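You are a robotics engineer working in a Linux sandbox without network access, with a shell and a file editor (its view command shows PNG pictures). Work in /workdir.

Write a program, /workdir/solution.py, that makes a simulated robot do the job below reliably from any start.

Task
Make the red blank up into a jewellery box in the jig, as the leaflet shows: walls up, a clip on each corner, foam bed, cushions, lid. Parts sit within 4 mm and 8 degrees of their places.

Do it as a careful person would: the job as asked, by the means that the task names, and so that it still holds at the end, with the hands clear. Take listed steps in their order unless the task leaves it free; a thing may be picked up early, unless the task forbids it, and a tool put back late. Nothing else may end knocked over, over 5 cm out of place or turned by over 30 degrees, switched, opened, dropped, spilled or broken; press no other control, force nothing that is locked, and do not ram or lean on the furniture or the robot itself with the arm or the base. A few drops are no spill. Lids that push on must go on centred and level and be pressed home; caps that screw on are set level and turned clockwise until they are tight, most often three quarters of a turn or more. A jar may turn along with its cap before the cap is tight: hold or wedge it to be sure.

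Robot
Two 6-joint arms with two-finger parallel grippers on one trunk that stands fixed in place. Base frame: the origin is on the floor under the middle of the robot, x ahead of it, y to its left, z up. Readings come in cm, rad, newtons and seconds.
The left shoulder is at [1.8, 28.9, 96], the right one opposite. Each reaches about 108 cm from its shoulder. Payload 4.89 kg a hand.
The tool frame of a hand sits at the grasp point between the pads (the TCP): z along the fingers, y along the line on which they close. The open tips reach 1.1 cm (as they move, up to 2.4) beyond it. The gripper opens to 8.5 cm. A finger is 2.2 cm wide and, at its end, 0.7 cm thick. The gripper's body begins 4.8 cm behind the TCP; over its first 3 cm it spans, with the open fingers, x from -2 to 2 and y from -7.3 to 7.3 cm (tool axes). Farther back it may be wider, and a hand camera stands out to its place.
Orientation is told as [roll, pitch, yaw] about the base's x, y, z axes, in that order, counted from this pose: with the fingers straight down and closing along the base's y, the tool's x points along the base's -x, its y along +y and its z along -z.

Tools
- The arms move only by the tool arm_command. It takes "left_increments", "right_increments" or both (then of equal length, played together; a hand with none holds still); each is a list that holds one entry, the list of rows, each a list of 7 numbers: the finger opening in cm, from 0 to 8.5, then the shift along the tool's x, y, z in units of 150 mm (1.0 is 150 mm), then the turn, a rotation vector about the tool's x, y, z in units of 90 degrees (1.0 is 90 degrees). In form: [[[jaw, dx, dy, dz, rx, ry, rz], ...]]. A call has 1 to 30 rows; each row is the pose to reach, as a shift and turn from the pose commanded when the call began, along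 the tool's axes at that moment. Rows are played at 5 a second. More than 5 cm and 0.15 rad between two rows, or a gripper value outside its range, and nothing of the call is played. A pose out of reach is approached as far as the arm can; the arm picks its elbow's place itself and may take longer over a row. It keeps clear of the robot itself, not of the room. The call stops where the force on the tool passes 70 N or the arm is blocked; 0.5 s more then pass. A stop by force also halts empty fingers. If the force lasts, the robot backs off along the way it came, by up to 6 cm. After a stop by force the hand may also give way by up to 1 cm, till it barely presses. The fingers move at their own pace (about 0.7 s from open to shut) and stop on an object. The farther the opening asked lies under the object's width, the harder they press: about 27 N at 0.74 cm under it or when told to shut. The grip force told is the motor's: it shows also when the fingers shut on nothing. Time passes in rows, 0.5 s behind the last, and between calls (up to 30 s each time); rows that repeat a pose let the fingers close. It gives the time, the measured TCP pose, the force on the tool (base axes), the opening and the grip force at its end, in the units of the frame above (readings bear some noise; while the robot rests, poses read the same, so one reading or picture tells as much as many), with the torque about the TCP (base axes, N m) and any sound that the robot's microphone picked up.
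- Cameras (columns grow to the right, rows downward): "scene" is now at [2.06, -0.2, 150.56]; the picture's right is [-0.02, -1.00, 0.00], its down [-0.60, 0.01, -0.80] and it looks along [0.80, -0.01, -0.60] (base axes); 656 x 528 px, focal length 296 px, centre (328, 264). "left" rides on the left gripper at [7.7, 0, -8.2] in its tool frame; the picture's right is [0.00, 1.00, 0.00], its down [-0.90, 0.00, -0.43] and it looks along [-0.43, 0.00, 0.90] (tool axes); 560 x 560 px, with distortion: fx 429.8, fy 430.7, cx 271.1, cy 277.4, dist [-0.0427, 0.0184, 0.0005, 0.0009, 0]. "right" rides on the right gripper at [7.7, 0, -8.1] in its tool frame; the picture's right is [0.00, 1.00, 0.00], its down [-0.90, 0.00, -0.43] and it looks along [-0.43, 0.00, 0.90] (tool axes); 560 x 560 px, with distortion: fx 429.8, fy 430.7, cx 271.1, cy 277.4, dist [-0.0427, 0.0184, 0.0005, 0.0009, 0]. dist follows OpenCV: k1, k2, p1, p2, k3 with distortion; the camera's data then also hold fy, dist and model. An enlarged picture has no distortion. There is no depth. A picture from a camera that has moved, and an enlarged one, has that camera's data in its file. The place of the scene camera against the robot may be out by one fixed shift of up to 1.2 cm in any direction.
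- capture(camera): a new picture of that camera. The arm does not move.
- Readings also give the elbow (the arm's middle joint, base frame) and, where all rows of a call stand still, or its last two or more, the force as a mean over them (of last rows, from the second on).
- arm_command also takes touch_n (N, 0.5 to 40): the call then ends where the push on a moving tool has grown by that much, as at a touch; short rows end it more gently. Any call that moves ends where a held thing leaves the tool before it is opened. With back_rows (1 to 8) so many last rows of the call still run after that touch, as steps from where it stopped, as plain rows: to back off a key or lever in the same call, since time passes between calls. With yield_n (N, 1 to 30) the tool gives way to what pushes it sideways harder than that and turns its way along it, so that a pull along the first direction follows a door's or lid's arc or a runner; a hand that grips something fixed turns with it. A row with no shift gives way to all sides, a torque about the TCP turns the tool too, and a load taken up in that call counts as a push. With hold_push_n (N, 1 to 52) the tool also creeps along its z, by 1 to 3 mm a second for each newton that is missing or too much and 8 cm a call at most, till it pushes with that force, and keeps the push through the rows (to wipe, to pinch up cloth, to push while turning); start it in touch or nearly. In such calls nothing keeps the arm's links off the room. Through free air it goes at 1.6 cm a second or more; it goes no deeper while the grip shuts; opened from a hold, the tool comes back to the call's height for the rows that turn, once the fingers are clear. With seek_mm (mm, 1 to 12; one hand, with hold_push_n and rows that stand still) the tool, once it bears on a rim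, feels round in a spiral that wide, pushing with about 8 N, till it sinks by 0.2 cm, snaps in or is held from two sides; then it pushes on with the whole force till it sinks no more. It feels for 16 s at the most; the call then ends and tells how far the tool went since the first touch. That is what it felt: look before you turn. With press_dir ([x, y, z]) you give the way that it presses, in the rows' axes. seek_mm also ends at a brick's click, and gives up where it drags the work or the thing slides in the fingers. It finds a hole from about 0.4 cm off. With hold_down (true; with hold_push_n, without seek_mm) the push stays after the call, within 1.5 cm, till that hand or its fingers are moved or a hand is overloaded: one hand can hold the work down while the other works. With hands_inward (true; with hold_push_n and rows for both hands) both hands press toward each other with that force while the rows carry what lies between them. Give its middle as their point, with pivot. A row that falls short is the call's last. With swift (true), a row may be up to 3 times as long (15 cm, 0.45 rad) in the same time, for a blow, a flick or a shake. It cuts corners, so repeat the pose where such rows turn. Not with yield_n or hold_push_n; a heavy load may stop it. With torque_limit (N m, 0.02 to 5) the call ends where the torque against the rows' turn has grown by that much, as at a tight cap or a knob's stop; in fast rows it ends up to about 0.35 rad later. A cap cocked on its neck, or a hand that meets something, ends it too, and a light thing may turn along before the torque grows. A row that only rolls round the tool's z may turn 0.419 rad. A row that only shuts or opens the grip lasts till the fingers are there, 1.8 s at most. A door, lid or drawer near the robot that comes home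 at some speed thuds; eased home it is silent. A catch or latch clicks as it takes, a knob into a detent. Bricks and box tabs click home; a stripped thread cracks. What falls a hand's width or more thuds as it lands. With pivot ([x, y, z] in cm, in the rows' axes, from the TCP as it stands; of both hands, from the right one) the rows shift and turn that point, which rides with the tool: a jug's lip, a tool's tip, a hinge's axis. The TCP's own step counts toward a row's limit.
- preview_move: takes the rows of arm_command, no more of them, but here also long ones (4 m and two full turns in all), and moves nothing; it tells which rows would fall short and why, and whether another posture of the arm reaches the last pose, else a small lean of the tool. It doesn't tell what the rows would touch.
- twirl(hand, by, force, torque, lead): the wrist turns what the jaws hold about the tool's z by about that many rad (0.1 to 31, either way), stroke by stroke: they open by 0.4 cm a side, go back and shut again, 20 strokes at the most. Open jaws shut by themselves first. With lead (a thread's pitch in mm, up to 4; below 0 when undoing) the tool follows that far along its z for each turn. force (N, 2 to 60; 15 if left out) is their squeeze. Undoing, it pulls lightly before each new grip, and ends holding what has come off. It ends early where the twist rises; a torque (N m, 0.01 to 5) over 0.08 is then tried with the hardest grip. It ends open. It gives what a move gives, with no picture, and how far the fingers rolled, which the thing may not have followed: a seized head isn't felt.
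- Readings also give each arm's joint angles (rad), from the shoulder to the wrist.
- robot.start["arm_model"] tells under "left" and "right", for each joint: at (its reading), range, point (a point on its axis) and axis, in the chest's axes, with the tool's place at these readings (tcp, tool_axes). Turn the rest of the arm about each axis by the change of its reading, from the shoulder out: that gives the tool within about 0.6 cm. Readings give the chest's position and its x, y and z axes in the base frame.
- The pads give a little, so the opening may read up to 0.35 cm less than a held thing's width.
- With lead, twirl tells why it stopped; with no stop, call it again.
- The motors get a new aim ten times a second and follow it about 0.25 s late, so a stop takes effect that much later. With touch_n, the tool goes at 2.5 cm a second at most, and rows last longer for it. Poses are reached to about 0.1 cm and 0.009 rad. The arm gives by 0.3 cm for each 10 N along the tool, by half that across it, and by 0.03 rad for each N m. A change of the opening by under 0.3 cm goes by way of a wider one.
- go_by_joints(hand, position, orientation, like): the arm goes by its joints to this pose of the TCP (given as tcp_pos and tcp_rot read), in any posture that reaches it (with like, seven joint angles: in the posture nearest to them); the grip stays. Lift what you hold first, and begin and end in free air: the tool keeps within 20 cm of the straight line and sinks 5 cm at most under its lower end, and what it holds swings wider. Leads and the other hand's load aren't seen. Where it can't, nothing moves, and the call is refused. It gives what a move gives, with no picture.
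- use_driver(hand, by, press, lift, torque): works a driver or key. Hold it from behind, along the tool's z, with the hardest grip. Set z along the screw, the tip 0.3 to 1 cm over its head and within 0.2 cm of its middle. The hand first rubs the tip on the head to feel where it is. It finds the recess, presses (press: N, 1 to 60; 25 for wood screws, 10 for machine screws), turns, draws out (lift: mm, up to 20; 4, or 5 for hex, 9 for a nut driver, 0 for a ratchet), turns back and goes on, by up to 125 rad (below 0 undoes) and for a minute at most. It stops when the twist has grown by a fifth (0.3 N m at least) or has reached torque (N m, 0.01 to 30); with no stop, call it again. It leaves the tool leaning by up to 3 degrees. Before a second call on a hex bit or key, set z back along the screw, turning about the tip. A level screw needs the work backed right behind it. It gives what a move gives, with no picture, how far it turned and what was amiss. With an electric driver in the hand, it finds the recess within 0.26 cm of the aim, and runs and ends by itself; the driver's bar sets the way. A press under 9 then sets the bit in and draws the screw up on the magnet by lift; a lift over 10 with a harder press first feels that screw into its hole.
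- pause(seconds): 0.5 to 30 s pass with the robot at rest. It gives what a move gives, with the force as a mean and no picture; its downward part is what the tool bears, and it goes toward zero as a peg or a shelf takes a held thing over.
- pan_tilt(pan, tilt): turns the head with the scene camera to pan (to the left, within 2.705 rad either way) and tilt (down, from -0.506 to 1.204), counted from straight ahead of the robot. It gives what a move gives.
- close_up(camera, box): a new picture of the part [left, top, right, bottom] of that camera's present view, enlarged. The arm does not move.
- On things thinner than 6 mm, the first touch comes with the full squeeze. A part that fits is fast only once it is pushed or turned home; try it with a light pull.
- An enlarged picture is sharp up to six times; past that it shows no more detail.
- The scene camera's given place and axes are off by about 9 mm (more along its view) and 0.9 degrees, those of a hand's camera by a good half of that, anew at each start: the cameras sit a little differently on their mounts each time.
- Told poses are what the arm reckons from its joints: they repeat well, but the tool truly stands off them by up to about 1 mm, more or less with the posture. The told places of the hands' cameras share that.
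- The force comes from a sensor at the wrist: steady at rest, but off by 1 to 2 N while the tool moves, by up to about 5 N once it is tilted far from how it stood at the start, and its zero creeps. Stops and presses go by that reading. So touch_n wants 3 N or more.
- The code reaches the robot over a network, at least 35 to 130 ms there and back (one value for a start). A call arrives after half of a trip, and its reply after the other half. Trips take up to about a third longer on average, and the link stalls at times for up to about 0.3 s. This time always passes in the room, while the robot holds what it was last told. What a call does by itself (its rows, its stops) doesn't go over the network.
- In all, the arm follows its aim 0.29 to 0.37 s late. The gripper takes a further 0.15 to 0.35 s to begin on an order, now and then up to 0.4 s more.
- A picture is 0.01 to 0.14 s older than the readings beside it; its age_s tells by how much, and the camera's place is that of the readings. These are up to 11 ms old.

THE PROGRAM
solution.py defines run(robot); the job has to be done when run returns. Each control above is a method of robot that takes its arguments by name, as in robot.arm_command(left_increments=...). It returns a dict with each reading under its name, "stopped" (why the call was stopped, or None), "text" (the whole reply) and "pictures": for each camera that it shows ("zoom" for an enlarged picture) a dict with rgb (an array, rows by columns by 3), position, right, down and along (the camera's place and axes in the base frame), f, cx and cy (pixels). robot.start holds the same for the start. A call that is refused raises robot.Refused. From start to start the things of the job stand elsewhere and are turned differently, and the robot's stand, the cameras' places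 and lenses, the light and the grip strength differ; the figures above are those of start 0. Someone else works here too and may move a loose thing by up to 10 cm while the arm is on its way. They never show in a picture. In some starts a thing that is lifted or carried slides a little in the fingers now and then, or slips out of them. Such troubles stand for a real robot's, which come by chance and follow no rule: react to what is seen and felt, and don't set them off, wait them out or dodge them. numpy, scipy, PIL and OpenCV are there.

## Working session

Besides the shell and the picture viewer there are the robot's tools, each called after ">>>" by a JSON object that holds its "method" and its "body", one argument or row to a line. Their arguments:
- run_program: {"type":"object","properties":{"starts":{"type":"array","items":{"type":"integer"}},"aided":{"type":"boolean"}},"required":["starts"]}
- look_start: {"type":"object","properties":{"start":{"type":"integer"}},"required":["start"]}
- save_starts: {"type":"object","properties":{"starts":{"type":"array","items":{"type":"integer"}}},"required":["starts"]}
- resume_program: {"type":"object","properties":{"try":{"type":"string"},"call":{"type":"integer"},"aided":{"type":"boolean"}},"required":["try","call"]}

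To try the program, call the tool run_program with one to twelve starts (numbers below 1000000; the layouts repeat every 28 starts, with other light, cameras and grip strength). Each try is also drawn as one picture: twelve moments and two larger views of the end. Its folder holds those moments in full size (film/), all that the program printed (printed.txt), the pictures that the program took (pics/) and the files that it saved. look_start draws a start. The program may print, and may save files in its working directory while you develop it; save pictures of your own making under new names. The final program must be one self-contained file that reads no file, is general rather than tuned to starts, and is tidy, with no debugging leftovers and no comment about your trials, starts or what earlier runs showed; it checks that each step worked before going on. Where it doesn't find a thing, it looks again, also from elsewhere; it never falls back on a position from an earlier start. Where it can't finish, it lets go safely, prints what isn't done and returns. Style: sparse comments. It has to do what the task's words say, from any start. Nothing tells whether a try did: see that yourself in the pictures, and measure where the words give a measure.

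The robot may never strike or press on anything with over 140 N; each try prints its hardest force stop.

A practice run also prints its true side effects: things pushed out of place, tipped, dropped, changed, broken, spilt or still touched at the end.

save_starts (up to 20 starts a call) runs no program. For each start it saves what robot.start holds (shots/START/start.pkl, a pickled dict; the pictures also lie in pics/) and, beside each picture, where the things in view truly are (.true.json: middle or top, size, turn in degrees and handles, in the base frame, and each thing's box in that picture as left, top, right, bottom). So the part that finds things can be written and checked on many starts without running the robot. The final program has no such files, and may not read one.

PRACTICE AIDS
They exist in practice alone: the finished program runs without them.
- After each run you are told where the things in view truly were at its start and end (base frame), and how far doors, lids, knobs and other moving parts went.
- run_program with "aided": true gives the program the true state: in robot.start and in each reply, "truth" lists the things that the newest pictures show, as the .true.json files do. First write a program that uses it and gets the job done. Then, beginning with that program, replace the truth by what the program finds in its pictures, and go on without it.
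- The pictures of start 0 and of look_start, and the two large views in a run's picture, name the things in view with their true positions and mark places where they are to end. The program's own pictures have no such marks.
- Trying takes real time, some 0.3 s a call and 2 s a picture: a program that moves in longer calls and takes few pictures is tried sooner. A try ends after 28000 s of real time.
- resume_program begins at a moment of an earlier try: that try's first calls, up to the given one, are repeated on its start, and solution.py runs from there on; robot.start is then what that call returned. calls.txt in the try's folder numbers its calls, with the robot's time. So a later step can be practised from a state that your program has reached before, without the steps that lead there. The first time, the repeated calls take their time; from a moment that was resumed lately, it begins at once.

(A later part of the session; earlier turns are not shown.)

```bash
cd /workdir/dev; wc -l *.py; cat c1_core.py
```

```text
   241 c1_core.py
   195 c2_shapes.py
   115 c3_fit.py
   170 c4_find.py
   154 c5_site.py
   106 c6_grasp.py
   270 c7_bench.py
   259 c8_job.py
    62 dbg.py
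    50 e_1.py
    22 e_2.py
     8 e_3.py
     4 e_4.py
    47 e_blank.py
    42 e_survey.py
    35 explib.py
    15 mont.py
    58 off.py
    14 t1.py
    12 t10.py
     9 t11.py
    21 t12.py
    12 t13.py
    10 t14.py
    15 t15.py
     3 t16.py
     5 t17.py
     4 t18.py
    16 t2.py
    15 t3.py
    12 t4.py
     6 t5.py
     7 t6.py
     8 t7.py
    14 t8.py
    10 t9.py
  2046 total
import itertools
from math import acos, asin, atan2, cos, hypot, pi, radians, sin, sqrt

import cv2
import numpy as np
from scipy.spatial import ConvexHull, cKDTree
from scipy.spatial.transform import Rotation

# Lengths are in cm, angles in rad; a pose is a 4 x 4 matrix in the base frame.
EX, EY, EZ = np.eye(3)
DOWN = np.diag([-1.0, 1.0, -1.0])


class Trouble(Exception):
    pass


def unit(v):
    v = np.asarray(v, float)
    return v / np.maximum(np.linalg.norm(v, axis=-1, keepdims=True), 1e-12)


def turn(vector):
    return cv2.Rodrigues(np.array(vector, float))[0]


def turn_of(R):
    return Rotation.from_matrix(R[:3, :3]).as_rotvec()


def pose(p=(0, 0, 0), R=None):
    T = np.eye(4)
    T[:3, 3] = p
    if R is not None:
        T[:3, :3] = R
    return T


def level(p, yaw=0.0):
    return pose(p, turn(EZ * yaw))


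def inv(T):
    return pose(-T[:3, :3].T @ T[:3, 3], T[:3, :3].T)


def apply(T, points):
    return np.asarray(points, float) @ T[:3, :3].T + T[:3, 3]


def shifted(T, by):
    return pose(T[:3, 3] + by, T[:3, :3])


def raised(T, by):
    return shifted(T, EZ * by)


def yaw_of(T):
    return atan2(T[1, 0] - T[0, 1], T[0, 0] + T[1, 1])


def tilt_of(T):
    return acos(np.clip(T[2, 2], -1, 1))


def apart(A, B):
    """Distance and angle between two poses."""
    c = (np.sum(A[:3, :3] * B[:3, :3]) - 1) / 2
    return np.linalg.norm(A[:3, 3] - B[:3, 3]), acos(np.clip(c, -1, 1))


def between(A, B, k):
    w = turn_of(A[:3, :3].T @ B[:3, :3])
    return pose(A[:3, 3] + k * (B[:3, 3] - A[:3, 3]), A[:3, :3] @ turn(k * w))


def wrap(a):
    return (a + pi) % (2 * pi) - pi


# ---------------------------------------------------------------- arms and cameras

class View:
    """An undistorted picture and the pose of the hand that took it."""

    def __init__(self, picture, hand, arm):
        self.rgb = np.ascontiguousarray(picture['rgb'])
        self.f, self.centre = picture['f'], np.array([picture['cx'], picture['cy']])
        self.hand, self.arm, self.gap = hand, arm, arm.gap
        self.size = np.array(self.rgb.shape[1::-1])
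        self.cache = {}

    @property
    def camera(self):
        return self.hand @ self.arm.mount

    def project(self, points, camera=None):
        q = apply(inv(self.camera if camera is None else camera), points)
        return q[..., :2] / np.maximum(q[..., 2:], 1.0) * self.f + self.centre

    def rays(self, pixels):
        q = (np.asarray(pixels, float) - self.centre) / self.f
        return unit(np.concatenate([q, np.ones_like(q[..., :1])], -1) @ self.camera[:3, :3].T)

    def on_plane(self, pixels, z):
        origin, d = self.camera[:3, 3], self.rays(pixels)
        return origin + d * (z - origin[2]) / d[..., 2:]


class Arm:
    def __init__(self, robot, side):
        self.robot, self.side = robot, side
        self.read(robot.start)
        self.aim, self.jaw = self.pose, min(self.gap, 8.5)
        pic = robot.start['pictures'][side]
        axes = Rotation.from_matrix(np.column_stack([pic['right'], pic['down'], pic['along']])).as_matrix()
        self.mount = self.told_mount = inv(self.pose) @ pose(pic['position'], axes)
        self.balance = np.ones(3, np.float32)
        self.lens, self.frame = (pic['f'], pic['cx'], pic['cy']), pic['rgb'].shape[1::-1]
        model = robot.start['arm_model'][side]
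        joint, axis = np.array(model['point']), np.array(model['axis'])
        self.base = joint[0] + robot.start['chest position']
        across = np.eye(3) - np.outer(axis[1], axis[1])
        self.upper = np.linalg.norm(across @ (joint[3] - joint[1]))
        self.fore = np.linalg.norm(across @ (joint[4] - joint[3]))
        self.offset = (joint[5] - joint[0]) @ axis[1]
        self.knuckle = abs((joint[6] - joint[5]) @ axis[5])
        self.length = abs((np.array(model['tcp']) - joint[5]) @ axis[6])

    def read(self, reply):
        s = self.side
        self.pose = pose(reply[s + '_tcp_pos'], Rotation.from_euler('xyz', reply[s + '_tcp_rot']).as_matrix() @ DOWN)
        self.gap = reply[s + '_finger_gap']
        self.force, self.torque = np.array(reply[s + '_force']), np.array(reply[s + '_wrist_torque'])
        self.stopped = reply['stopped']

    def posture(self, T):
        """Spare reach, wrist spin and wrist place for a tool pose; None if the arm cannot take it."""
        z = T[:3, 2]
        w = T[:3, 3] - self.length * z - self.base
        r = hypot(w[0], w[1])
        if r < 25:
            return None
        heading = atan2(w[1], w[0]) - asin(self.offset / r)
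        ahead, side = np.array([cos(heading), sin(heading), 0]), np.array([-sin(heading), cos(heading), 0])
        za, zs = z @ ahead, z @ side
        if abs(zs) > 0.9:
            return None
        link = (za * EZ - z[2] * ahead) / hypot(za, z[2])
        p = w - self.knuckle * link
        spare = self.upper + self.fore - hypot(p @ ahead, p[2])
        spin = atan2(link @ T[:3, 1], -link @ T[:3, 0])
        if not 0.8 < spare < 50 or abs(spin) > 2.95:
            return None
        return spare, spin, p + self.base

    def leaning(self, point, lean, spin=0.0):
        """Tool pose at a point, leaning away from the shoulder and spun about its own axis."""
        d = np.asarray(point) - self.base
        heading = atan2(d[1], d[0]) - asin(self.offset / hypot(d[0], d[1]))
        return pose(point, turn(EZ * heading) @ turn(-EY * lean) @ DOWN @ turn(EZ * spin))

    def play(self, poses, hold=0, **options):
        """Runs through closely spaced poses; tells whether the last one was reached without a stop."""
        poses = list(poses) + [poses[-1]] * hold
        for first in range(0, len(poses), 30):
            part, back = poses[first:first + 30], inv(self.aim)
            rows = [[float(v) for v in (self.jaw, *(D[:3, 3] / 15), *(turn_of(D) / (pi / 2)))]
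                    for D in (back @ T for T in part)]
            self.read(self.robot.arm_command(**{self.side + '_increments': [rows]}, **options))
            self.aim = self.pose if self.stopped else part[-1]
            if self.stopped:
                return False
        return True

    def move(self, *targets, step=4.0, swing=0.14, jaw=None, hold=0, **options):
        if jaw is not None:
            self.jaw = float(np.clip(jaw, 0, 8.5))
        poses, last = [], self.aim
        for T in targets:
            distance, angle = apart(last, T)
            n = int(max(distance / step, angle / swing)) + 1
            poses += [between(last, T, (k + 1) / n) for k in range(n)]
            last = T
        return self.play(poses, hold, **options)

    def spins(self, A, B):
        """Poses from A to B that lean the short way and spin the way the wrist allows."""
        axis = np.cross(A[:3, 2], B[:3, 2])
        lean = unit(axis) * atan2(np.linalg.norm(axis), A[:3, 2] @ B[:3, 2])
        rest = turn_of((turn(lean) @ A[:3, :3]).T @ B[:3, :3])[2]
        a, b = self.posture(A), self.posture(B)
        if a and b:
            rest += 2 * pi * round((b[1] - a[1] - rest) / (2 * pi))
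        n = int(max(apart(A, B)[0] / 4.5, hypot(np.linalg.norm(lean), rest) / 0.13)) + 1
        return [pose(A[:3, 3] + k * (B[:3, 3] - A[:3, 3]), turn(k * lean) @ A[:3, :3] @ turn(EZ * k * rest))
                for k in np.arange(1, n + 1) / n]

    def go(self, *targets, jaw=None, hold=0):
        if jaw is not None:
            self.jaw = float(np.clip(jaw, 0, 8.5))
        poses = [self.aim]
        for T in targets:
            poses += self.spins(poses[-1], T)
        return self.play(poses[1:], hold)

    def grip(self, jaw):
        self.move(self.aim, jaw=jaw, hold=4)

    def settle(self, T):
        """Goes to a pose nearby in free air, making up for what the arm falls short by."""
        for _ in range(3):
            reached = self.move(T, step=0.5, swing=0.05, hold=2, touch_n=5)
            log('   settle', (self.pose - T)[:3, 3], apart(self.pose, T)[1])
            off, angle = apart(self.pose, T)
            if not reached or off < 0.04 and angle < 0.006:
                break
            self.aim = self.pose
        return reached

    def holds(self, width):
        return max(width - 0.55, 0.1) < self.gap < width + 0.3

    def look(self, point=None, width=None):
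        """A picture: the whole view, or an enlarged one of about that width round a point."""
        w, h = self.frame
        box = [0, 0, w, h]
        if point is not None:
            f, cx, cy = self.lens
            q = apply(inv(self.pose @ self.mount), point)
            half = np.clip(f * width / q[2] / 2, w / 12, min(w, h) / 2)
            u = np.clip(cx + f * q[0] / q[2], half, w - half)
            v = np.clip(cy + f * q[1] / q[2], half, h - half)
            box = [int(round(c)) for c in (u - half, v - half, u + half, v + half)]
        return View(self.robot.close_up(camera=self.side, box=box)['pictures']['zoom'], self.pose, self)

    def sighting(self, point, distance, lean, spin=0.0):
        """Tool pose that has a point in the middle of the camera's view."""
        T = self.leaning(point, lean, spin)
        return shifted(T, -T[:3, :3] @ (self.mount[:3, 3] + distance * self.mount[:3, 2]))
```

```bash
cd /workdir/dev; cat c2_shapes.py c3_fit.py
```

```text
# ---------------------------------------------------------------- shapes

def block(xs, ys, zs):
    return np.array(list(itertools.product(xs, ys, zs)), float)


def prism(profile, x0, x1):
    """A (y, z) profile drawn along x."""
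    return np.array([(x, y, z) for x in (x0, x1) for y, z in profile], float)


def swapped(points):
    return points[:, [1, 0, 2]]


class Shape:
    """A union of convex pieces, each given by its corners."""

    def __init__(self, pieces, spacing=None, unseen=(), play=0.04, smooth=False):
        self.spacing, self.play, self.smooth = spacing, play, smooth
        self.pieces = [np.asarray(p, float) for p in pieces]
        self.hulls = [ConvexHull(p) for p in self.pieces]
        self.planes = [np.unique(h.equations.round(5), axis=0) for h in self.hulls]
        corners = np.vstack([p for k, p in enumerate(self.pieces) if k not in unseen])
        self.corners = corners[ConvexHull(corners).vertices]
        if spacing:
            self.points, self.along, self.sides = self.creases(spacing, unseen)

    def depth(self, points):
        """Negative inside; outside, a lower bound of the distance."""
        return np.min([(points @ e[:, :3].T + e[:, 3]).max(-1) for e in self.planes], axis=0)

    def creases(self, spacing, unseen):
        """Points along the edges, with each edge's direction and the normals of its two faces."""
        points, along, sides = [], [], []
        for k, (corners, hull) in enumerate(zip(self.pieces, self.hulls)):
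            for i, face in enumerate(hull.simplices if k not in unseen else []):
                for c, j in enumerate(hull.neighbors[i]):
                    normals = hull.equations[[i, j], :3]
                    a, b = corners[np.delete(face, c)]
                    n = int(np.linalg.norm(b - a) / spacing + 0.3)
                    if j > i and normals[0] @ normals[1] < 0.97:
                        points += [a + (b - a) * (m + 0.5) / n for m in range(n)]
                        along += [unit(b - a)] * n
                        sides += [normals] * n
        points, along, sides = np.array(points), np.array(along), np.array(sides)
        u = unit(np.cross(along, [0.31, 0.57, 0.76]))
        angles = np.arange(32)[:, None, None] * pi / 16
        ring = points + 0.01 * (np.cos(angles) * u + np.sin(angles) * np.cross(along, u))
        inside = (self.depth(ring) < 0).sum(0)
        keep = (abs(inside - 16) > 1) & (inside < 31)
        for i, j in cKDTree(points).query_pairs(spacing / 3):
            keep[j] &= not (keep[i] and abs(along[i] @ along[j]) > 0.99 and
                            np.linalg.norm(np.cross(points[j] - points[i], along[i])) < 0.01)
        return points[keep], along[keep], sides[keep]

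    def hides(self, eye, points, grow=-0.004):
        """Which points lie behind the shape as seen from the eye."""
        hidden, d = np.zeros(len(points), bool), points - eye
        for e in self.planes:
            start, rate = e[:, :3] @ eye + e[:, 3] - grow, d @ e[:, :3].T
            t = -start / np.where(abs(rate) < 1e-9, 1e-9, rate)
            enter, leave = np.where(rate < -1e-9, t, 0).max(1), np.where(rate < -1e-9, 1, t).min(1)
            hidden |= np.maximum(enter, 0) < np.minimum(leave, 1)
        return hidden

    def outline(self, eye):
        seen = ~self.hides(eye, self.points)
        if self.smooth:
            seen &= (self.sides * (eye - self.points)[:, None]).sum(2).prod(1) < 0
        return self.points[seen], self.along[seen]

    def skin(self, spacing):
        """Points all over the surface."""
        points = []
        for corners, hull in zip(self.pieces, self.hulls):
            for a, b, c in corners[hull.simplices]:
                n = int(max(np.linalg.norm([a - b, b - c, c - a], axis=1)) / spacing) + 1
                i, j = np.triu_indices(n + 1)
                points.append(a + np.outer(i / n, b - a) + np.outer((n - j) / n, c - a))
        points = np.vstack(points)
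        return points[np.unique((points / spacing * 1.5).round(), axis=0, return_index=True)[1]]


def tip_reach(gap):
    """How far the finger tips stand beyond the TCP."""
    return sqrt(5.75 ** 2 - (gap / 2 - 0.57) ** 2) - 3.3


def finger_pieces(gap):
    y, z = gap / 2, tip_reach(gap)
    pad = block((-1.1, 1.1), (y, y + 0.7), (z - 3.8, z))
    back = np.vstack([block((-1.1, 1.1), (y + 0.3, y + 0.9), (z - 1.2,)),
                      block((-1.35, 1.35), (y + 0.1, y + 1.7), (z - 3.8,)),
                      block((-1.35, 1.35), (y + 0.1, y + 3.1), (z - 4.7, z - 5.7))])
    links = np.vstack([block((-1.95, 1.95), (y + 0.2, y + 1.4), (z - 4.0,)),
                       block((-1.95, 1.95), (y + 3.1,), (z - 4.8,)),
                       block((-1.95, 1.95), (0.7, 6.3 + gap / 14), (-6.2 - gap / 5, -9.5))])
    return [p * (1, side, 1) for p in (pad, back, links) for side in (1, -1)]


def fingers(gap, known={}):
    gap = round(max(gap, 0.0), 1)
    if gap not in known:
        known[gap] = Shape(finger_pieces(gap))
    return known[gap]


def jig_shape(inner=(5.15, 6.65), width=1.4, lengths=(3.5, 2.2), high=1.92, slope=(0.58, 0.68), plate=(6.8, 8.3)):
    pieces = [block((-plate[0], plate[0]), (-plate[1], plate[1]), (-0.6, 0))]
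    for k in (0, 1):
        a = inner[k]
        rail = prism([(a, 0), (a + width, 0), (a + width, high), (a + slope[0], high), (a, high - slope[1])],
                     -lengths[k], lengths[k])
        pieces += [(rail if k else swapped(rail)) * (s, s, 1) for s in (1, -1)]
    pieces += [block((-7.8, 7.8), (-4.9, 4.9), (-0.6, -0.05)), block((-4.0, 4.0), (-9.3, 9.3), (-0.6, -0.05)),
               block((-12, 12), (-12, 12), (-2, -0.6))]
    return Shape(pieces, 0.35, unseen=(5, 6, 7))


def clip_shape(wall=0.26, slot=0.24, roof=0.25, inner=1.12, lead=0.28, lead2=0.27, tip=0.09, bevel=0.11, long=2.4, high=1.6, iwall=0.22):
    """An L-shaped channel, open below, with its outer corner toward -x, -y."""
    a, b, c = wall, wall + slot, wall + slot + iwall
    outer = prism([(0, -high), (0, -roof), (a, -roof), (a, lead - high), (tip, -high)], 0, long)
    top = prism([(0, -roof), (0, -bevel), (bevel, 0), (c, 0), (c, -roof)], bevel, long)
    lip = prism([(b, -roof), (c, -roof), (c, -inner), (c - tip, -inner), (b, lead2 - inner)], b, long)
    return Shape([p + (-long / 2, -long / 2, high / 2) for q in (outer, top, lip) for p in (q, swapped(q))], 0.12, play=0.02)


def rounded(half, radius):
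    ways = unit(block((0, 1), (0, 1), (0, 1))[1:])
    return np.vstack([(np.array(half) - radius + radius * ways) * s for s in block((-1, 1), (-1, 1), (-1, 1))])


def cushion_shape(wide=1.8, long=3.15, high=1.35, gap=0.05, radius=0.3):
    half = rounded((wide, (long - gap) / 2, high), radius)
    return Shape([half + EY * s * (long + gap) / 2 for s in (1, -1)], 0.2, play=0.04, smooth=True)


def bed_shape(long=6.05, wide=4.55, high=0.8, bar=0.85, end=4.65, side=3.25):
    z = (-high, high)
    return Shape([block((-bar, bar), (-side, side), z)] + [
        p * (s, s, 1) for s in (1, -1)
        for p in (block((-long, long), (side, wide), z), block((end, long), (-side, side), z))], 0.35)


def lid_shape(long=7.25, wide=5.75, high=1.5, ribbon=0.74, kx=0.8, ky=1.0, kz=2.0, bx=3.6, by=1.4, bz=1.7, bl=0.2):
    """The origin is in the middle of the top face, under the knot."""
    loop = np.vstack([block((kx,), (-0.5, 0.5), (0.5, 1.4)), block((bx,), (-by, by), (bl, bz))])
    return Shape([block((-long, long), (-wide, wide), (-high, 0)), block((-ribbon, ribbon), (-wide, wide), (0, 0.02)),
                  block((-kx, kx), (-ky, ky), (0, kz)), loop, loop * (-1, 1, 1)], 0.35, unseen=(2, 3, 4))


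# The blank's base, and its hinges: each with x along the crease and y along the flat wall.
HALF, WALL = np.array([5.0, 6.5]), 3.0
HINGES = [level((*(HALF * (-sin(a), cos(a))), 0), a) for a in (pi / 2, pi, -pi / 2, 0)]


def wall_block(k, short=0.0):
    return block((short - HALF[1 - k % 2], HALF[1 - k % 2] - short), (0, WALL), (-0.1, 0.1))


def blank_shape(folds=(0, 0, 0, 0), unseen=(), short=0.15):
    """The blank with its near, right, far and left walls folded up by these angles."""
    walls = [apply(HINGES[k] @ pose(R=turn(EX * fold)), wall_block(k, short)) for k, fold in enumerate(folds)]
    return Shape(walls + [block((-HALF[0], HALF[0]), (-HALF[1], HALF[1]), (-0.1, 0.1))], 0.4, unseen)


def tray_shape(a, b, high, wall):
    """An open box with its origin under the middle of its floor."""
    z = (0, high)
    return Shape([p * (s, s, 1) for s in (1, -1) for p in (block((a - wall, a), (-b, b), z), block((-a, a), (b - wall, b), z))]
                 + [block((-a, a), (-b, b), (0, 0.2))], 0.5, unseen=(4,), play=0.08)


def hand_points(gap, known={}):
    """Points on the fingers, closely spaced at the tips, and on the hand's body and camera."""
    gap = round(gap, 1)
    if gap not in known:
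        tips = fingers(gap).skin(0.25)
        rest = Shape(finger_pieces(gap) + [block((-4, 4), (-4.5, 4.5), (-7.5, -20)),
                                           block((4, 10.5), (-2.5, 2.5), (-6.5, -13))]).skin(0.9)
        edge = tip_reach(gap) - 2.0
        known[gap] = np.vstack([tips[tips[:, 2] > edge], rest[rest[:, 2] <= edge]]).astype(np.float32)
    return known[gap]


# Heights over the jig's plate, and the board that carries the jig and the blank's stand.
RAILS, BOARD, TABLE = 1.92, -0.68, -2.08
JIG = jig_shape()
FIXTURE = Shape(JIG.pieces[:7] + [block((-13.5, 9.5), (-39, 44), (TABLE, BOARD)), block((-5.3, 1.3), (17.3, 23.7), (BOARD, RAILS))])
BEHIND = Shape([block((29, 45), (-70, 70), (TABLE, 24))])
TRAYS = [tray_shape(7.5, 8.5, 7.0, 0.8), tray_shape(6.25, 5.75, 1.6, 0.25), tray_shape(5.9, 5.4, 1.85, 0.25)]


# ---------------------------------------------------------------- fitting shapes to pictures

def tones(view, blur):
    """The picture smoothed, on a scale where contrast does not depend on the light."""
    if blur not in view.cache:
        view.cache[blur] = np.log(cv2.GaussianBlur(view.rgb.astype(np.float32), (0, 0), blur) + 14)
    return view.cache[blur]


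def sample(image, pixels):
    pixels = np.asarray(pixels, np.float32)
    flat = pixels.reshape(-1, pixels.shape[-2], 2)
    out = cv2.remap(image, flat, None, cv2.INTER_LINEAR, borderMode=cv2.BORDER_REPLICATE)
    return out.reshape(pixels.shape[:-1] + image.shape[2:])


def seen_edges(view, shape, T, screens=()):
    """Edge points of a posed shape that the view shows: shape's frame, pixels, and pixel normals."""
    eye = view.camera[:3, 3]
    points, along = shape.outline(apply(inv(T), eye))
    world = apply(T, points)
    uv = view.project(world)
    keep = np.all((uv > 3) & (uv < view.size - 4), axis=1)
    for screen, S, grow in [(fingers(view.gap), view.hand, 0.08), *screens]:
        keep &= ~screen.hides(apply(inv(S), eye), apply(inv(S), world), grow)
    t = view.project(world + 0.05 * along @ T[:3, :3].T) - uv
    keep &= np.linalg.norm(t, axis=1) > 0.012 * view.f / np.linalg.norm(T[:3, 3] - eye)
    t = unit(t[keep])
    return points[keep], uv[keep], np.column_stack([-t[:, 1], t[:, 0]])


def contrast(view, uv, normals, reach, blur):
    """Strength of the picture's edges along each normal, from -reach to reach pixels."""
    steps = np.arange(-reach - 1, reach + 2)[None, :, None]
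    line, side = uv[:, None] + steps * normals[:, None], normals[:, None, ::-1] * (1, -1) * 1.5 * blur
    profile = sum(sample(tones(view, blur), line + k * side) for k in (-1, 0, 1)) / 3
    return np.linalg.norm(profile[:, 2:] - profile[:, :-2], axis=2) * max(blur, 1)


def nearest_edges(view, uv, normals, reach):
    blur = 1.0 if reach < 8 else 2.0
    g = contrast(view, uv, normals, reach + 1, blur)
    mid, steps = g[:, 1:-1], np.arange(-reach, reach + 1)
    peaks = (mid >= g[:, :-2]) & (mid > g[:, 2:])
    worth = peaks * np.minimum(mid, 0.25) * np.exp(-(steps / (0.8 * reach)) ** 2)
    i, k = np.arange(len(uv)), worth.argmax(1)
    a, b, c = g[i, k], g[i, k + 1], g[i, k + 2]
    offset = steps[k] + np.clip(0.5 * (a - c) / np.minimum(a - 2 * b + c, -1e-6), -0.5, 0.5)
    return offset, np.clip(b / 0.08 - 0.4, 0, 1) * peaks[i, k]


def best_shift(view, uv, normals, reach):
    """The shift in the picture that lays an outline best on the picture's edges."""
    image = tones(view, 2.0)
    gx, gy = (cv2.Sobel(image, cv2.CV_32F, k, 1 - k) / 2 for k in (1, 0))
    products = np.dstack([(gx * gx).sum(2), 2 * (gx * gy).sum(2), (gy * gy).sum(2)])
    steps = np.arange(-reach, reach + 1, 2)
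    shifts = np.array(list(itertools.product(steps, steps)))
    weights = np.column_stack([normals[:, 0] ** 2, normals.prod(1), normals[:, 1] ** 2])
    strength = np.sqrt(np.maximum((sample(products, shifts[:, None] + uv) * weights).sum(2), 0))
    return shifts[np.minimum(strength, 0.35).mean(1).argmax()]


def fit(views, shape, T, reaches, slack=(1, 1, 1, 0.3, 0.3, 0.3), axes=np.eye(3), screens=(), hunt=0.0, mount=False):
    """Refines a pose on the edges in the views; gives it with the share of edges that agree.

    reaches: search distances in cm, round by round. slack: how far the pose may be out along and about axes.
    hunt: the first round looks that far for the outline as a whole. mount: also corrects the camera's mount.
    """
    first, arm = T, views[0].arm
    stiffness = 1 / np.array([*slack, *([0.8] * 3 + [0.02] * 3 if mount else [])]) ** 2
    frame = np.kron(np.eye(2), axes)
    agree = 0.0
    for round_, reach in enumerate(reaches):
        matches = []
        for view in views:
            points, uv, normals = seen_edges(view, shape, T, screens)
            if len(points) < 8:
                continue
            scale = view.f / np.linalg.norm(T[:3, 3] - view.camera[:3, 3])
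            if hunt and not round_:
                uv = uv + best_shift(view, uv, normals, int(hunt * scale))
            pixels = max(int(reach * scale), 3)
            offset, weight = nearest_edges(view, uv, normals, pixels)
            matches.append((view, points, normals, (uv * normals).sum(1) + offset, weight, scale, pixels))
        if not matches:
            return first, 0.0
        for attempt in range(4):
            drift = list(frame.T @ np.r_[T[:3, 3] - first[:3, 3], turn_of(T[:3, :3] @ first[:3, :3].T)])
            if mount:
                change = inv(arm.told_mount) @ arm.mount
                drift += [*change[:3, 3], *turn_of(change)]
            H, g, good = np.diag(stiffness), -stiffness * drift, []
            for view, points, normals, found, weight, scale, pixels in matches:
                camera, world = view.camera, apply(T, points)
                q = apply(inv(camera), world)
                miss = found - (view.project(world) * normals).sum(1)
                slope = np.column_stack([normals, -(normals * q[:, :2]).sum(1) / q[:, 2]]) * view.f / q[:, 2:]
                push = slope @ camera[:3, :3].T
                J = np.hstack([push, np.cross(world - T[:3, 3], push)]) @ frame
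                if mount:
                    J = np.hstack([J, -slope, -np.cross(q, slope)])
                width = 1e3 if hunt and not round_ and not attempt else pixels / 3
                w = weight / (1 + (miss / width) ** 2) ** 2 * 30 / len(points) / (0.03 * scale) ** 2
                H, g = H + J.T @ (J * w[:, None]), g + J.T @ (w * miss)
                good.append(weight * (abs(miss) < max(1.5, shape.play * scale)))
            step = np.linalg.solve(H, g)
            move = frame @ step[:6]
            T = pose(T[:3, 3] + move[:3], turn(move[3:]) @ T[:3, :3])
            if mount:
                arm.mount = arm.mount @ pose(step[6:9], turn(step[9:]))
            agree = np.concatenate(good).mean()
    return T, agree
```

```bash
cd /workdir/dev; cat c4_find.py c5_site.py c6_grasp.py
```

```text
# ---------------------------------------------------------------- finding things

def hues(view, blur=1.2):
    """Brightness and the shares of green and blue against red, with the camera's cast taken out."""
    key = 'hues', blur
    if key not in view.cache:
        r, g, b = cv2.split(cv2.GaussianBlur(view.rgb.astype(np.float32), (0, 0), blur) * view.arm.balance + 2)
        view.cache[key] = r, g / r, b / r
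    return view.cache[key]


def gold(view):
    r, g, b = hues(view)
    return (g > 0.3 + 0.8 * np.minimum(b, 0.45)) & (r > 18) & (b < 0.39 + 1.4 * np.clip(g - 0.78, 0, 0.25))


def beige(view):
    r, g, b = hues(view, 2.0)
    return (r > 35) & (b > 0.72) & (b < 0.89) & (g > 0.63 + 0.34 * b) & (g < 1.03)


def black(view):
    r, g, b = hues(view, 1.5)
    return (b > 0.9) & (g > 0.85) & (r < 0.5 * np.median(r[b < 0.7]))


def red(view):
    r, g, b = hues(view)
    return (g < 0.5) & (r > 30) & (b > 0.6 * g)


def rotation_grid(n):
    """Evenly spread rotations, on a spiral over the unit quaternions."""
    s = np.arange(n) + 0.5
    r, q, a, b = np.sqrt(s / n), np.sqrt(1 - s / n), 2 * pi * s / sqrt(2), 2 * pi * s / 1.533751168755
    return Rotation.from_quat(np.column_stack([r * np.sin(a), r * np.cos(a), q * np.sin(b), q * np.cos(b)])).as_matrix()


def tangent_planes(view, mask, n=24):
    """Planes through the camera that touch the mask from all sides."""
    pixels = cv2.convexHull(cv2.findNonZero(mask.astype(np.uint8)))[:, 0].astype(float)
    ways = np.column_stack([np.cos(np.arange(n) * 2 * pi / n), np.sin(np.arange(n) * 2 * pi / n)])
    touch = pixels[(pixels @ ways.T).argmax(0)]
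    keep = np.all((touch > 2) & (touch < view.size - 3), axis=1)
    normals = unit(np.column_stack([ways, -((touch - view.centre) * ways).sum(1) / view.f]))[keep] @ view.camera[:3, :3].T
    return np.column_stack([normals, normals @ view.camera[:3, 3]])


def wedge_in(planes, corners, rotations, give):
    """For each rotation, the place where the corners best touch the planes, and what misfit is left."""
    N = planes[:, :3]
    wanted = planes[:, 3] - (N @ (rotations @ corners.T)).max(2)
    w = np.ones_like(wanted)
    for _ in range(4):
        H = (w @ (N[:, :, None] * N[:, None]).reshape(-1, 9)).reshape(-1, 3, 3) + 1e-9 * np.eye(3)
        places = np.linalg.solve(H, ((w * wanted) @ N)[..., None])[..., 0]
        miss = ((places @ N.T - wanted) / give) ** 2
        w = 1 / (1 + miss)
    return places, np.log1p(miss).mean(1)


def guesses(planes, corners, rotations, give, count):
    """The poses that fit the planes best and differ from each other."""
    cost = wedge_in(planes, corners, rotations, give)[1]
    jolts = Rotation.from_rotvec(block(*[np.linspace(-1, 1, 5)] * 3))
    found = []
    while len(found) < count and cost.min() < 1e3:
        R = rotations[cost.argmin()]
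        cost[(rotations * R).sum((1, 2)) > 1 + 2 * cos(0.4)] = 1e3
        for size in (0.16, 0.06):
            near = (jolts ** size).as_matrix() @ R
            places, misfit = wedge_in(planes, corners, near, give)
            R = near[misfit.argmin()]
        found.append((misfit.min(), pose(places[misfit.argmin()], R)))
    return found


def silhouette(view, shape, T):
    mask = np.zeros(view.rgb.shape[:2], np.uint8)
    for corners in shape.pieces:
        cv2.fillConvexPoly(mask, cv2.convexHull(view.project(apply(T, corners)).round().astype(np.int32)), 1)
    return mask > 0


def evidence(view, shape, T, screens=()):
    """Length of the edges that a view bears out, less a part of those that it doesn't."""
    points, uv, normals = seen_edges(view, shape, T, screens)
    if not len(points):
        return 0.0
    play = shape.play * view.f / np.linalg.norm(T[:3, 3] - view.camera[:3, 3])
    offset, weight = nearest_edges(view, uv, normals, max(int(2 * play), 3))
    return (weight * np.exp(-(offset / max(1.5 * play, 1.5)) ** 2) - 0.3).sum() * shape.spacing


def disc(width):
    k = max(int(width / 2), 1) * 2 + 1
    return cv2.getStructuringElement(cv2.MORPH_ELLIPSE, (k, k))


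class Kind:
    """What a part looks like: its shape and colour, the thinnest piece of it, and how it may lie."""

    def __init__(self, name, shape, colour, thin, rotations, bridge=0.15):
        self.name, self.shape, self.colour, self.rotations = name, shape, colour, rotations
        self.thin, self.bridge = thin, bridge
        self.skin = shape.skin(0.4)
        self.radius = np.linalg.norm(shape.corners, axis=1).max()

    def accepts(self, edges, colour):
        return edges > 1.2 and colour > 0.5

    def mask(self, view, point, allowed):
        scale = view.f / np.linalg.norm(point - view.camera[:3, 3])
        mask = self.colour(view) & ~silhouette(view, fingers(view.gap), view.hand)
        if allowed and self.colour is not gold:
            pixels = np.dstack(np.meshgrid(*map(np.arange, view.size)))
            mask &= allowed(view.on_plane(pixels, point[2] - 1))
        mask = cv2.morphologyEx(mask.astype(np.uint8), cv2.MORPH_CLOSE, disc(0.1 * scale))
        return cv2.morphologyEx(mask, cv2.MORPH_OPEN, disc(self.thin * scale)), scale

    def blob(self, view, point, allowed):
        """The patch of the part's colour that lies nearest to a point."""
        mask, scale = self.mask(view, point, allowed)
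        size = self.radius * scale
        mask &= cv2.circle(np.zeros_like(mask), tuple(view.project(point).astype(int).tolist()), int(1.6 * size), 1, -1)
        n, labels, stats, middles = cv2.connectedComponentsWithStats(cv2.dilate(mask, disc(self.bridge * scale)))
        worth = stats[1:, 4] * np.exp(-(np.linalg.norm(middles[1:] - view.project(point), axis=1) / size) ** 2)
        if n < 2 or worth.max() < 0.05 * size ** 2:
            return None
        return (labels == worth.argmax() + 1) & (mask > 0)

    def refine(self, views, T, reach=1.0, screens=(), free=0.3):
        r = self.radius * reach
        return fit(views, self.shape, T, [max(r * k, 2.5 * self.shape.play) for k in (0.1, 0.06, 0.03, 0.0)],
                   slack=(0.2 * r,) * 3 + (free,) * 3, screens=screens)[0]

    def support(self, views, T, screens=()):
        """How well the views bear out a pose: by edges and by colour."""
        edges, colour = [], []
        for view in views:
            S = fit([view], self.shape, T, [3 * self.shape.play], (0.03,) * 3 + (0.003,) * 3, screens=screens)[0]
            inside = silhouette(view, self.shape, S) & ~silhouette(view, fingers(view.gap), view.hand)
            edges.append(evidence(view, self.shape, S, screens) / self.radius)
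            colour.append((self.colour(view) & inside).sum() / (inside.sum() + 1))
        return np.mean(edges), np.mean(colour)

    def locate(self, views, point, allowed=None, screens=(), count=10):
        """Candidate poses of the part near a point, the best first, each as (edge support, colour share, pose)."""
        blobs = [(view, self.blob(view, point, allowed)) for view in views]
        planes = [tangent_planes(view, blob) for view, blob in blobs if blob is not None]
        if not planes or sum(map(len, planes)) < 12:
            return []
        found = []
        for _, T in guesses(np.vstack(planes), self.shape.corners, self.rotations, 0.04 * self.radius, count):
            T = self.refine(views, T, screens=screens)
            if all(apart(T, other[2])[1] > 0.05 for other in found):
                found.append((*self.support(views, T, screens), T))
        return sorted(found, key=lambda f: -f[0] - 3 * f[1])


TURNS = rotation_grid(4000)
HALF_TURNS = TURNS[(TURNS[:, 2, 2] > 0) & (TURNS[:, 0, 0] > 0)]
LYING = HALF_TURNS[HALF_TURNS[:, 2, 2] > 0.75]
CLIP = Kind('clip', clip_shape(), gold, 0.08, TURNS)
CUSHION = Kind('cushion', cushion_shape(), beige, 1.7, HALF_TURNS)
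BED = Kind('foam bed', bed_shape(), black, 0.7, LYING)
LID = Kind('lid', lid_shape(), red, 1.0, LYING, 1.8)
BLANK = Kind('blank', blank_shape(), red, 1.0, LYING)


# ---------------------------------------------------------------- the bench

def plan_view(view, image, frame, xs, ys, z):
    """An image of a view laid on a level plane, and where the view covers the plane."""
    grid = np.dstack([*np.meshgrid(xs, ys, indexing='ij'), np.full((len(xs), len(ys)), z)])
    uv = view.project(apply(frame, grid))
    free = 1 - cv2.dilate(silhouette(view, fingers(view.gap), view.hand).astype(np.uint8), disc(20))
    return sample(image, uv), np.all((uv > 2) & (uv < view.size - 3), axis=2) & (sample(free, uv) > 0)


def jig_in(view, z):
    """The likeliest place of the jig in a view: a grey plate with four brown rails, on wood."""
    cell, mid = 0.25, view.on_plane(view.centre, z)
    steps = np.arange(-45, 45, cell)
    image, covered = plan_view(view, np.minimum(hues(view)[2], 1.1), level(mid), steps, steps, 0)
    image[~covered] = 0.6
    u = np.arange(-11, 11.1, cell)
    best = (0, None)
    for yaw in np.radians(np.arange(-15, 16, 3)):
        p = np.dstack([*np.meshgrid(u, u, indexing='ij'), np.zeros((len(u), len(u)))]) @ turn(EZ * yaw)
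        model = (abs(p[..., 0]) < 6.8) & (abs(p[..., 1]) < 8.3) & (JIG.depth(p + EZ) > 0.15)
        match = cv2.matchTemplate(image, model.astype(np.float32), cv2.TM_CCOEFF_NORMED)
        i, j = np.unravel_index(match.argmax(), match.shape)
        if match[i, j] > best[0]:
            best = match[i, j], level(mid + (steps[i] - u[0], steps[j] - u[0], 0), yaw)
    return best


def grey_balance(views, J):
    """Gains that make the jig's plate grey."""
    spots = apply(J, block(np.linspace(-3, 3, 9), np.linspace(-4, 4, 9), (0,)))
    colours = np.array([np.median(sample(view.rgb, view.project(spots)), axis=0) for view in views])
    return (1 / (colours / colours.mean(1, keepdims=True)).mean(0)).astype(np.float32)


def table_edges(views, J):
    """Where the table ends in front and on the right, in the jig's frame."""
    xs, ys = np.arange(-30, 10, 0.25), np.arange(-65, 0, 0.25)
    wooden = seen = 0
    for view in views:
        r, g, b = hues(view)
        image, covered = plan_view(view, ((b < 0.72) & (g > 0.68)).astype(np.float32), J, xs, ys, TABLE)
        wooden, seen = wooden + image * covered, seen + covered
    front = wooden[:, ys > -38].sum(1) > 0.35 * seen[:, ys > -38].sum(1) + 1
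    right = wooden[xs > -13].sum(0) > 0.35 * seen[xs > -13].sum(0) + 1
    return xs[max(np.flatnonzero(~front & (xs < -13)), default=0)], ys[max(np.flatnonzero(~right & (ys < -38)), default=0)]


def rim_match(views, J, shape, xs, ys):
    """For each place, how well the rim of an open box fits the views there, and at what yaw."""
    a, b, high = shape.corners.max(0)
    edges, seen = np.zeros((2, len(xs), len(ys))), 0
    for view in views:
        image, covered = plan_view(view, tones(view, 1.0), J, xs, ys, TABLE + high)
        for k in (0, 1):
            slope = np.linalg.norm(cv2.Sobel(image, cv2.CV_32F, k, 1 - k), axis=2) / 8
            edges[k] += np.sqrt(np.minimum(slope, 0.2)) * covered
        seen = seen + covered
    edges /= np.maximum(seen, 1)
    u, yaws = np.arange(-55, 56) * (xs[1] - xs[0]), np.radians(np.arange(-24, 25, 1.5))
    match = np.ones((len(yaws), len(xs), len(ys))) * (xs > 8.5 + a)[:, None]
    for n, yaw in enumerate(yaws):
        p = abs(np.dstack(np.meshgrid(u, u, indexing='ij')) @ turn(EZ * yaw)[:2, :2])
        for k, (across, along) in enumerate([(a, b), (b, a)]):
            lines = np.exp(-((p[..., k] - across + 0.1) / 0.2) ** 2) * (p[..., 1 - k] < along)
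            match[n] *= cv2.filter2D(edges[k], -1, lines / lines.sum(), borderType=cv2.BORDER_CONSTANT)
    return match.max(0), yaws[match.argmax(0)]


def trays_in(views, J):
    """The open boxes that stand behind the board."""
    xs, ys = np.arange(7, 31, 0.2), np.arange(-50, 26, 0.2)
    match, yaws = map(np.array, zip(*[rim_match(views, J, shape, xs, ys) for shape in TRAYS]))
    found = []
    for _ in TRAYS:
        k, i, j = np.unravel_index(match.argmax(), match.shape)
        T, agree = fit(views, TRAYS[k], J @ level((xs[i], ys[j], TABLE), yaws[k, i, j]), [0.3, 0.25, 0.2],
                       slack=(0.5, 0.5, 0.01, 0.001, 0.001, 0.05))
        log('tray', k, match[k, i, j], agree, (inv(J) @ T)[:3, 3], np.degrees(yaw_of(T)))
        match[k], match[..., abs(ys - ys[j]) < 10] = 0, 0
        if agree > 0.2:
            found.append((TRAYS[k], T))
    return found


def sightings(views, kind, z, allowed):
    """Places where several views agree that a part of that kind may lie, the likeliest first."""
    hits = []
    for view in views:
        mask, scale = kind.mask(view, view.on_plane(view.centre, z), allowed)
        n, _, stats, middles = cv2.connectedComponentsWithStats(cv2.dilate(mask, disc(max(kind.bridge, 0.3) * scale)))
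        for box, middle in zip(stats[1:], middles[1:]):
            point = view.on_plane(middle, z)
            size = kind.radius * view.f / np.linalg.norm(point - view.camera[:3, 3])
            if 0.25 < box[4] / size ** 2 < 5 and allowed(point):
                hits.append((min(box[4] / size ** 2, 1.2) * (np.linalg.norm(view.rays(middle)[:2]) < 0.8), point))
    places = []
    while hits:
        worth, points = np.array([h[0] for h in hits]) + 1e-3, np.array([h[1] for h in hits])
        near = np.linalg.norm(points[:, None] - points, axis=2) < 0.6 + 0.7 * kind.radius
        group = near[(near @ worth).argmax()]
        places.append((worth[group].sum(), np.average(points[group], axis=0, weights=worth[group] ** 2)))
        hits = [hit for hit, taken in zip(hits, group) if not taken]
    return places


class Ground:
    """The height of everything on the bench, as it is and with safety margins round it."""
    CELL, MARGINS = 0.1, (0.0, 0.1, 0.2, 0.35, 0.6, 1.2)

    def __init__(self, J, solids):
        self.corner = J[:2, 3] + (-35, -70)
        height = np.full((750, 1400), J[2, 3] + TABLE, np.float32)
        for shape, T in solids:
            for corners in shape.pieces:
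                self.add(height, apply(T, corners))
        self.maps = [cv2.dilate(height, disc(2 * m / self.CELL + 0.1)) + m / 2 if m else height for m in self.MARGINS]

    def cells(self, points):
        return np.clip(((points[..., :2] - self.corner) / self.CELL + 0.5).astype(np.int32), 0, (749, 1399))

    def add(self, height, corners):
        (i0, j0), (i1, j1) = self.cells(np.array([corners.min(0), corners.max(0)]))
        x, y = self.corner[0] + np.arange(i0, i1 + 1)[:, None] * self.CELL, self.corner[1] + np.arange(j0, j1 + 1) * self.CELL
        top, bottom = np.inf, -np.inf
        for a, b, c, d in np.unique(ConvexHull(corners).equations.round(5), axis=0):
            z = -(a * x + b * y + d - 0.02) / (c if abs(c) > 1e-4 else 1e-4)
            top, bottom = (np.minimum(top, z), bottom) if c > -1e-4 else (top, np.maximum(bottom, z))
        patch = height[i0:i1 + 1, j0:j1 + 1]
        patch[:] = np.where(top >= bottom, np.maximum(patch, top), patch)

    def room(self, points):
        """How far the ground stays level with the points all round each of them."""
        flat = (abs(self.maps[0] - points[0, 2]) < 0.15).astype(np.uint8)
        return cv2.distanceTransform(flat, cv2.DIST_L2, 5)[tuple(self.cells(points).T)] * self.CELL

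    def sunk(self, points, level=0):
        """How deep each point lies under the ground."""
        cells = self.cells(points)
        return self.maps[level][cells[..., 0], cells[..., 1]] - points[..., 2]

    def clearance(self, points):
        """The widest margin that all the points keep; below zero where they run into something."""
        points = points[self.sunk(points, -1) > 0]
        if not len(points):
            return self.MARGINS[-1]
        for level in range(len(self.MARGINS) - 2, -1, -1):
            depth = self.sunk(points, level)
            points = points[depth > 0]
            if not len(points):
                return self.MARGINS[level]
        return -0.1 * depth.max() - 0.004 * len(points)


# ---------------------------------------------------------------- grasps

class Grasp:
    """A tool pose in a part's frame, with the width it holds and what it costs to rely on it."""

    def __init__(self, axes, tip, width, cost, play, fits=True):
        self.tool = pose(tip - axes[:, 2] * tip_reach(width), axes)
        self.width, self.opening, self.cost, self.fits = width, width + 2 * play, cost, fits


def grasps_across(shape, y, middle, width, depths, sides, least, spacing):
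    """Tool axes, tip place and pad area of the grips that close along y on two faces of a shape."""
    skin = shape.skin(spacing)
    skin = skin[shape.depth(skin) > -0.01] - middle
    across = skin @ y
    faces = [skin[abs(across - s * width / 2) < 0.06] for s in (1, -1)]
    beside = skin[(abs(across) > width / 2 + 0.08) & (abs(across) < width / 2 + 1.5)]
    for angle in np.radians(np.arange(0, 360, 15)):
        z = turn(y * angle) @ np.roll(y, 1)
        x = np.cross(y, z)
        flat = np.column_stack([x, z])
        patches, others = [(face @ flat).astype(np.float32) for face in faces], beside @ flat
        for side, depth in itertools.product(sides, depths):
            tip = min(p[:, 1].min() for p in patches) + depth
            held = [p[(abs(p[:, 0] - side) < 1.1) & (p[:, 1] < tip) & (p[:, 1] > tip - 3.5)] for p in patches]
            if min(map(len, held)) < 3 or np.any((abs(others[:, 0] - side) < 1.25) & (others[:, 1] < tip + 0.15)):
                continue
            area = cv2.intersectConvexConvex(*map(cv2.convexHull, held))[0]
            if area > least:
                for s in (1, -1):
                    yield np.column_stack([s * x, s * y, z]), middle + side * x + tip * z, area


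def clip_grasps():
    found, depths, sides = [], (0.6, 0.85, 1.1, 1.4, 1.7), np.arange(-1.6, 1.7, 0.27)
    for y, middle, width, cost in [(EY, -0.84 * EY, 0.72, 0), (EX, -0.84 * EX, 0.72, 0), (EZ, 0 * EZ, 1.6, 0.6),
                                   (EX, 0 * EX, 2.4, 0.4), (EY, 0 * EY, 2.4, 0.4)]:
        for axes, tip, area in grasps_across(CLIP.shape, y, middle, width, depths, sides, 0.3, 0.08):
            fits = width < 1 and area > 0.75 and axes[2, 2] < -0.85 and tip[2] - 1.1 * abs(axes[2, 0]) > -0.36
            hidden = axes[:, 0] @ (1, 1, 0) > 0
            found.append(Grasp(axes, tip, width, cost + 1 / area + 0.3 * hidden, 0.4, fits))
    return found


def cushion_grasps():
    found, solid = [], Shape([rounded((1.8, 3.15, 1.35), 0.2)])
    for y, width, cost in [(EX, 3.6, 0), (EZ, 2.7, 0), (EY, 6.3, 0.5)]:
        for axes, tip, area in grasps_across(solid, y, 0 * y, width, (0.9, 1.4, 2.0, 2.6), np.arange(-2.1, 2.2, 0.7), 0.9, 0.15):
            off = np.linalg.norm(tip - axes[:, 2] * (tip @ axes[:, 2]))
            found.append(Grasp(axes, tip, width, cost + 1.5 / area + 0.3 * off, 0.45))
    return found


def handle_grasps(y, top, width, depth, play):
    """Grips from above on a bar that runs through a part's middle."""
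    found = []
    for lean, s in itertools.product(np.radians(np.arange(-35, 36, 5)), (1, -1)):
        z = turn(y * lean) @ -EZ
        tip = EZ * (top - depth + 1.1 * abs(sin(lean)))
        found.append(Grasp(np.column_stack([s * np.cross(y, z), s * y, z]), tip, width, abs(lean), play))
    return found


def cramped(clearance):
    return 10 - 30 * clearance if clearance < 0 else float(np.interp(clearance, Ground.MARGINS, (6, 2.5, 0.9, 0.3, 0.1, 0)))


def strain(arm, tool, grasp, ground):
    """What speaks against the hand opening and closing at a pose; infinite where it can't."""
    back = shifted(tool, -6 * tool[:3, 2])
    postures = [arm.posture(T) for T in (tool, raised(tool, 7), back)]
    if not all(postures):
        return np.inf
    wide = hand_points(grasp.opening)
    points = [apply(tool, wide), apply(tool, hand_points(grasp.width)), apply(between(tool, back, 0.5), wide[::3]), apply(back, wide[::3])]
    return (cramped(ground.clearance(np.vstack(points))) + 2 / min(p[0] for p in postures) ** 2
            + 4 * max(max(abs(p[1]) for p in postures) - 2.7, 0))


def plan(arm, T, grasps, targets, ground, tried=()):
    """The cheapest grasp to take a part from pose T to one of the targets, given as (cost, pose, is its final place)."""
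    tools = np.array([g.tool for g in grasps])

    def leaning(P):
        tilt = np.arccos(np.clip(-tools[:, :3, 2] @ P[2, :3], -1, 1))
        return np.where(tilt < 1.1, (tilt / 0.7) ** 2, np.inf)

    unfit = np.array([0 if g.fits else np.inf for g in grasps])
    picking = leaning(T) + [g.cost for g in grasps]
    for tool in tried:
        picking += 3 * np.exp(-np.linalg.norm(abs(T @ tools)[:, :3, :3] - abs(tool)[:3, :3], axis=(1, 2)) ** 2 / 0.1)
    placing = np.array([cost + leaning(P) + (unfit if final else 0) for cost, P, final in targets])
    best = (np.inf, None, None)
    for i in np.argsort(picking + placing.min(0)):
        if picking[i] + placing[:, i].min() >= best[0]:
            break
        so_far = picking[i] + strain(arm, T @ tools[i], grasps[i], ground)
        for k in np.argsort(placing[:, i]):
            if so_far + placing[k, i] + 0.2 >= best[0]:
                break
            cost = so_far + placing[k, i] + strain(arm, targets[k][1] @ tools[i], grasps[i], ground)
            if cost < best[0]:
                best = cost, grasps[i], targets[k]
    return best
```

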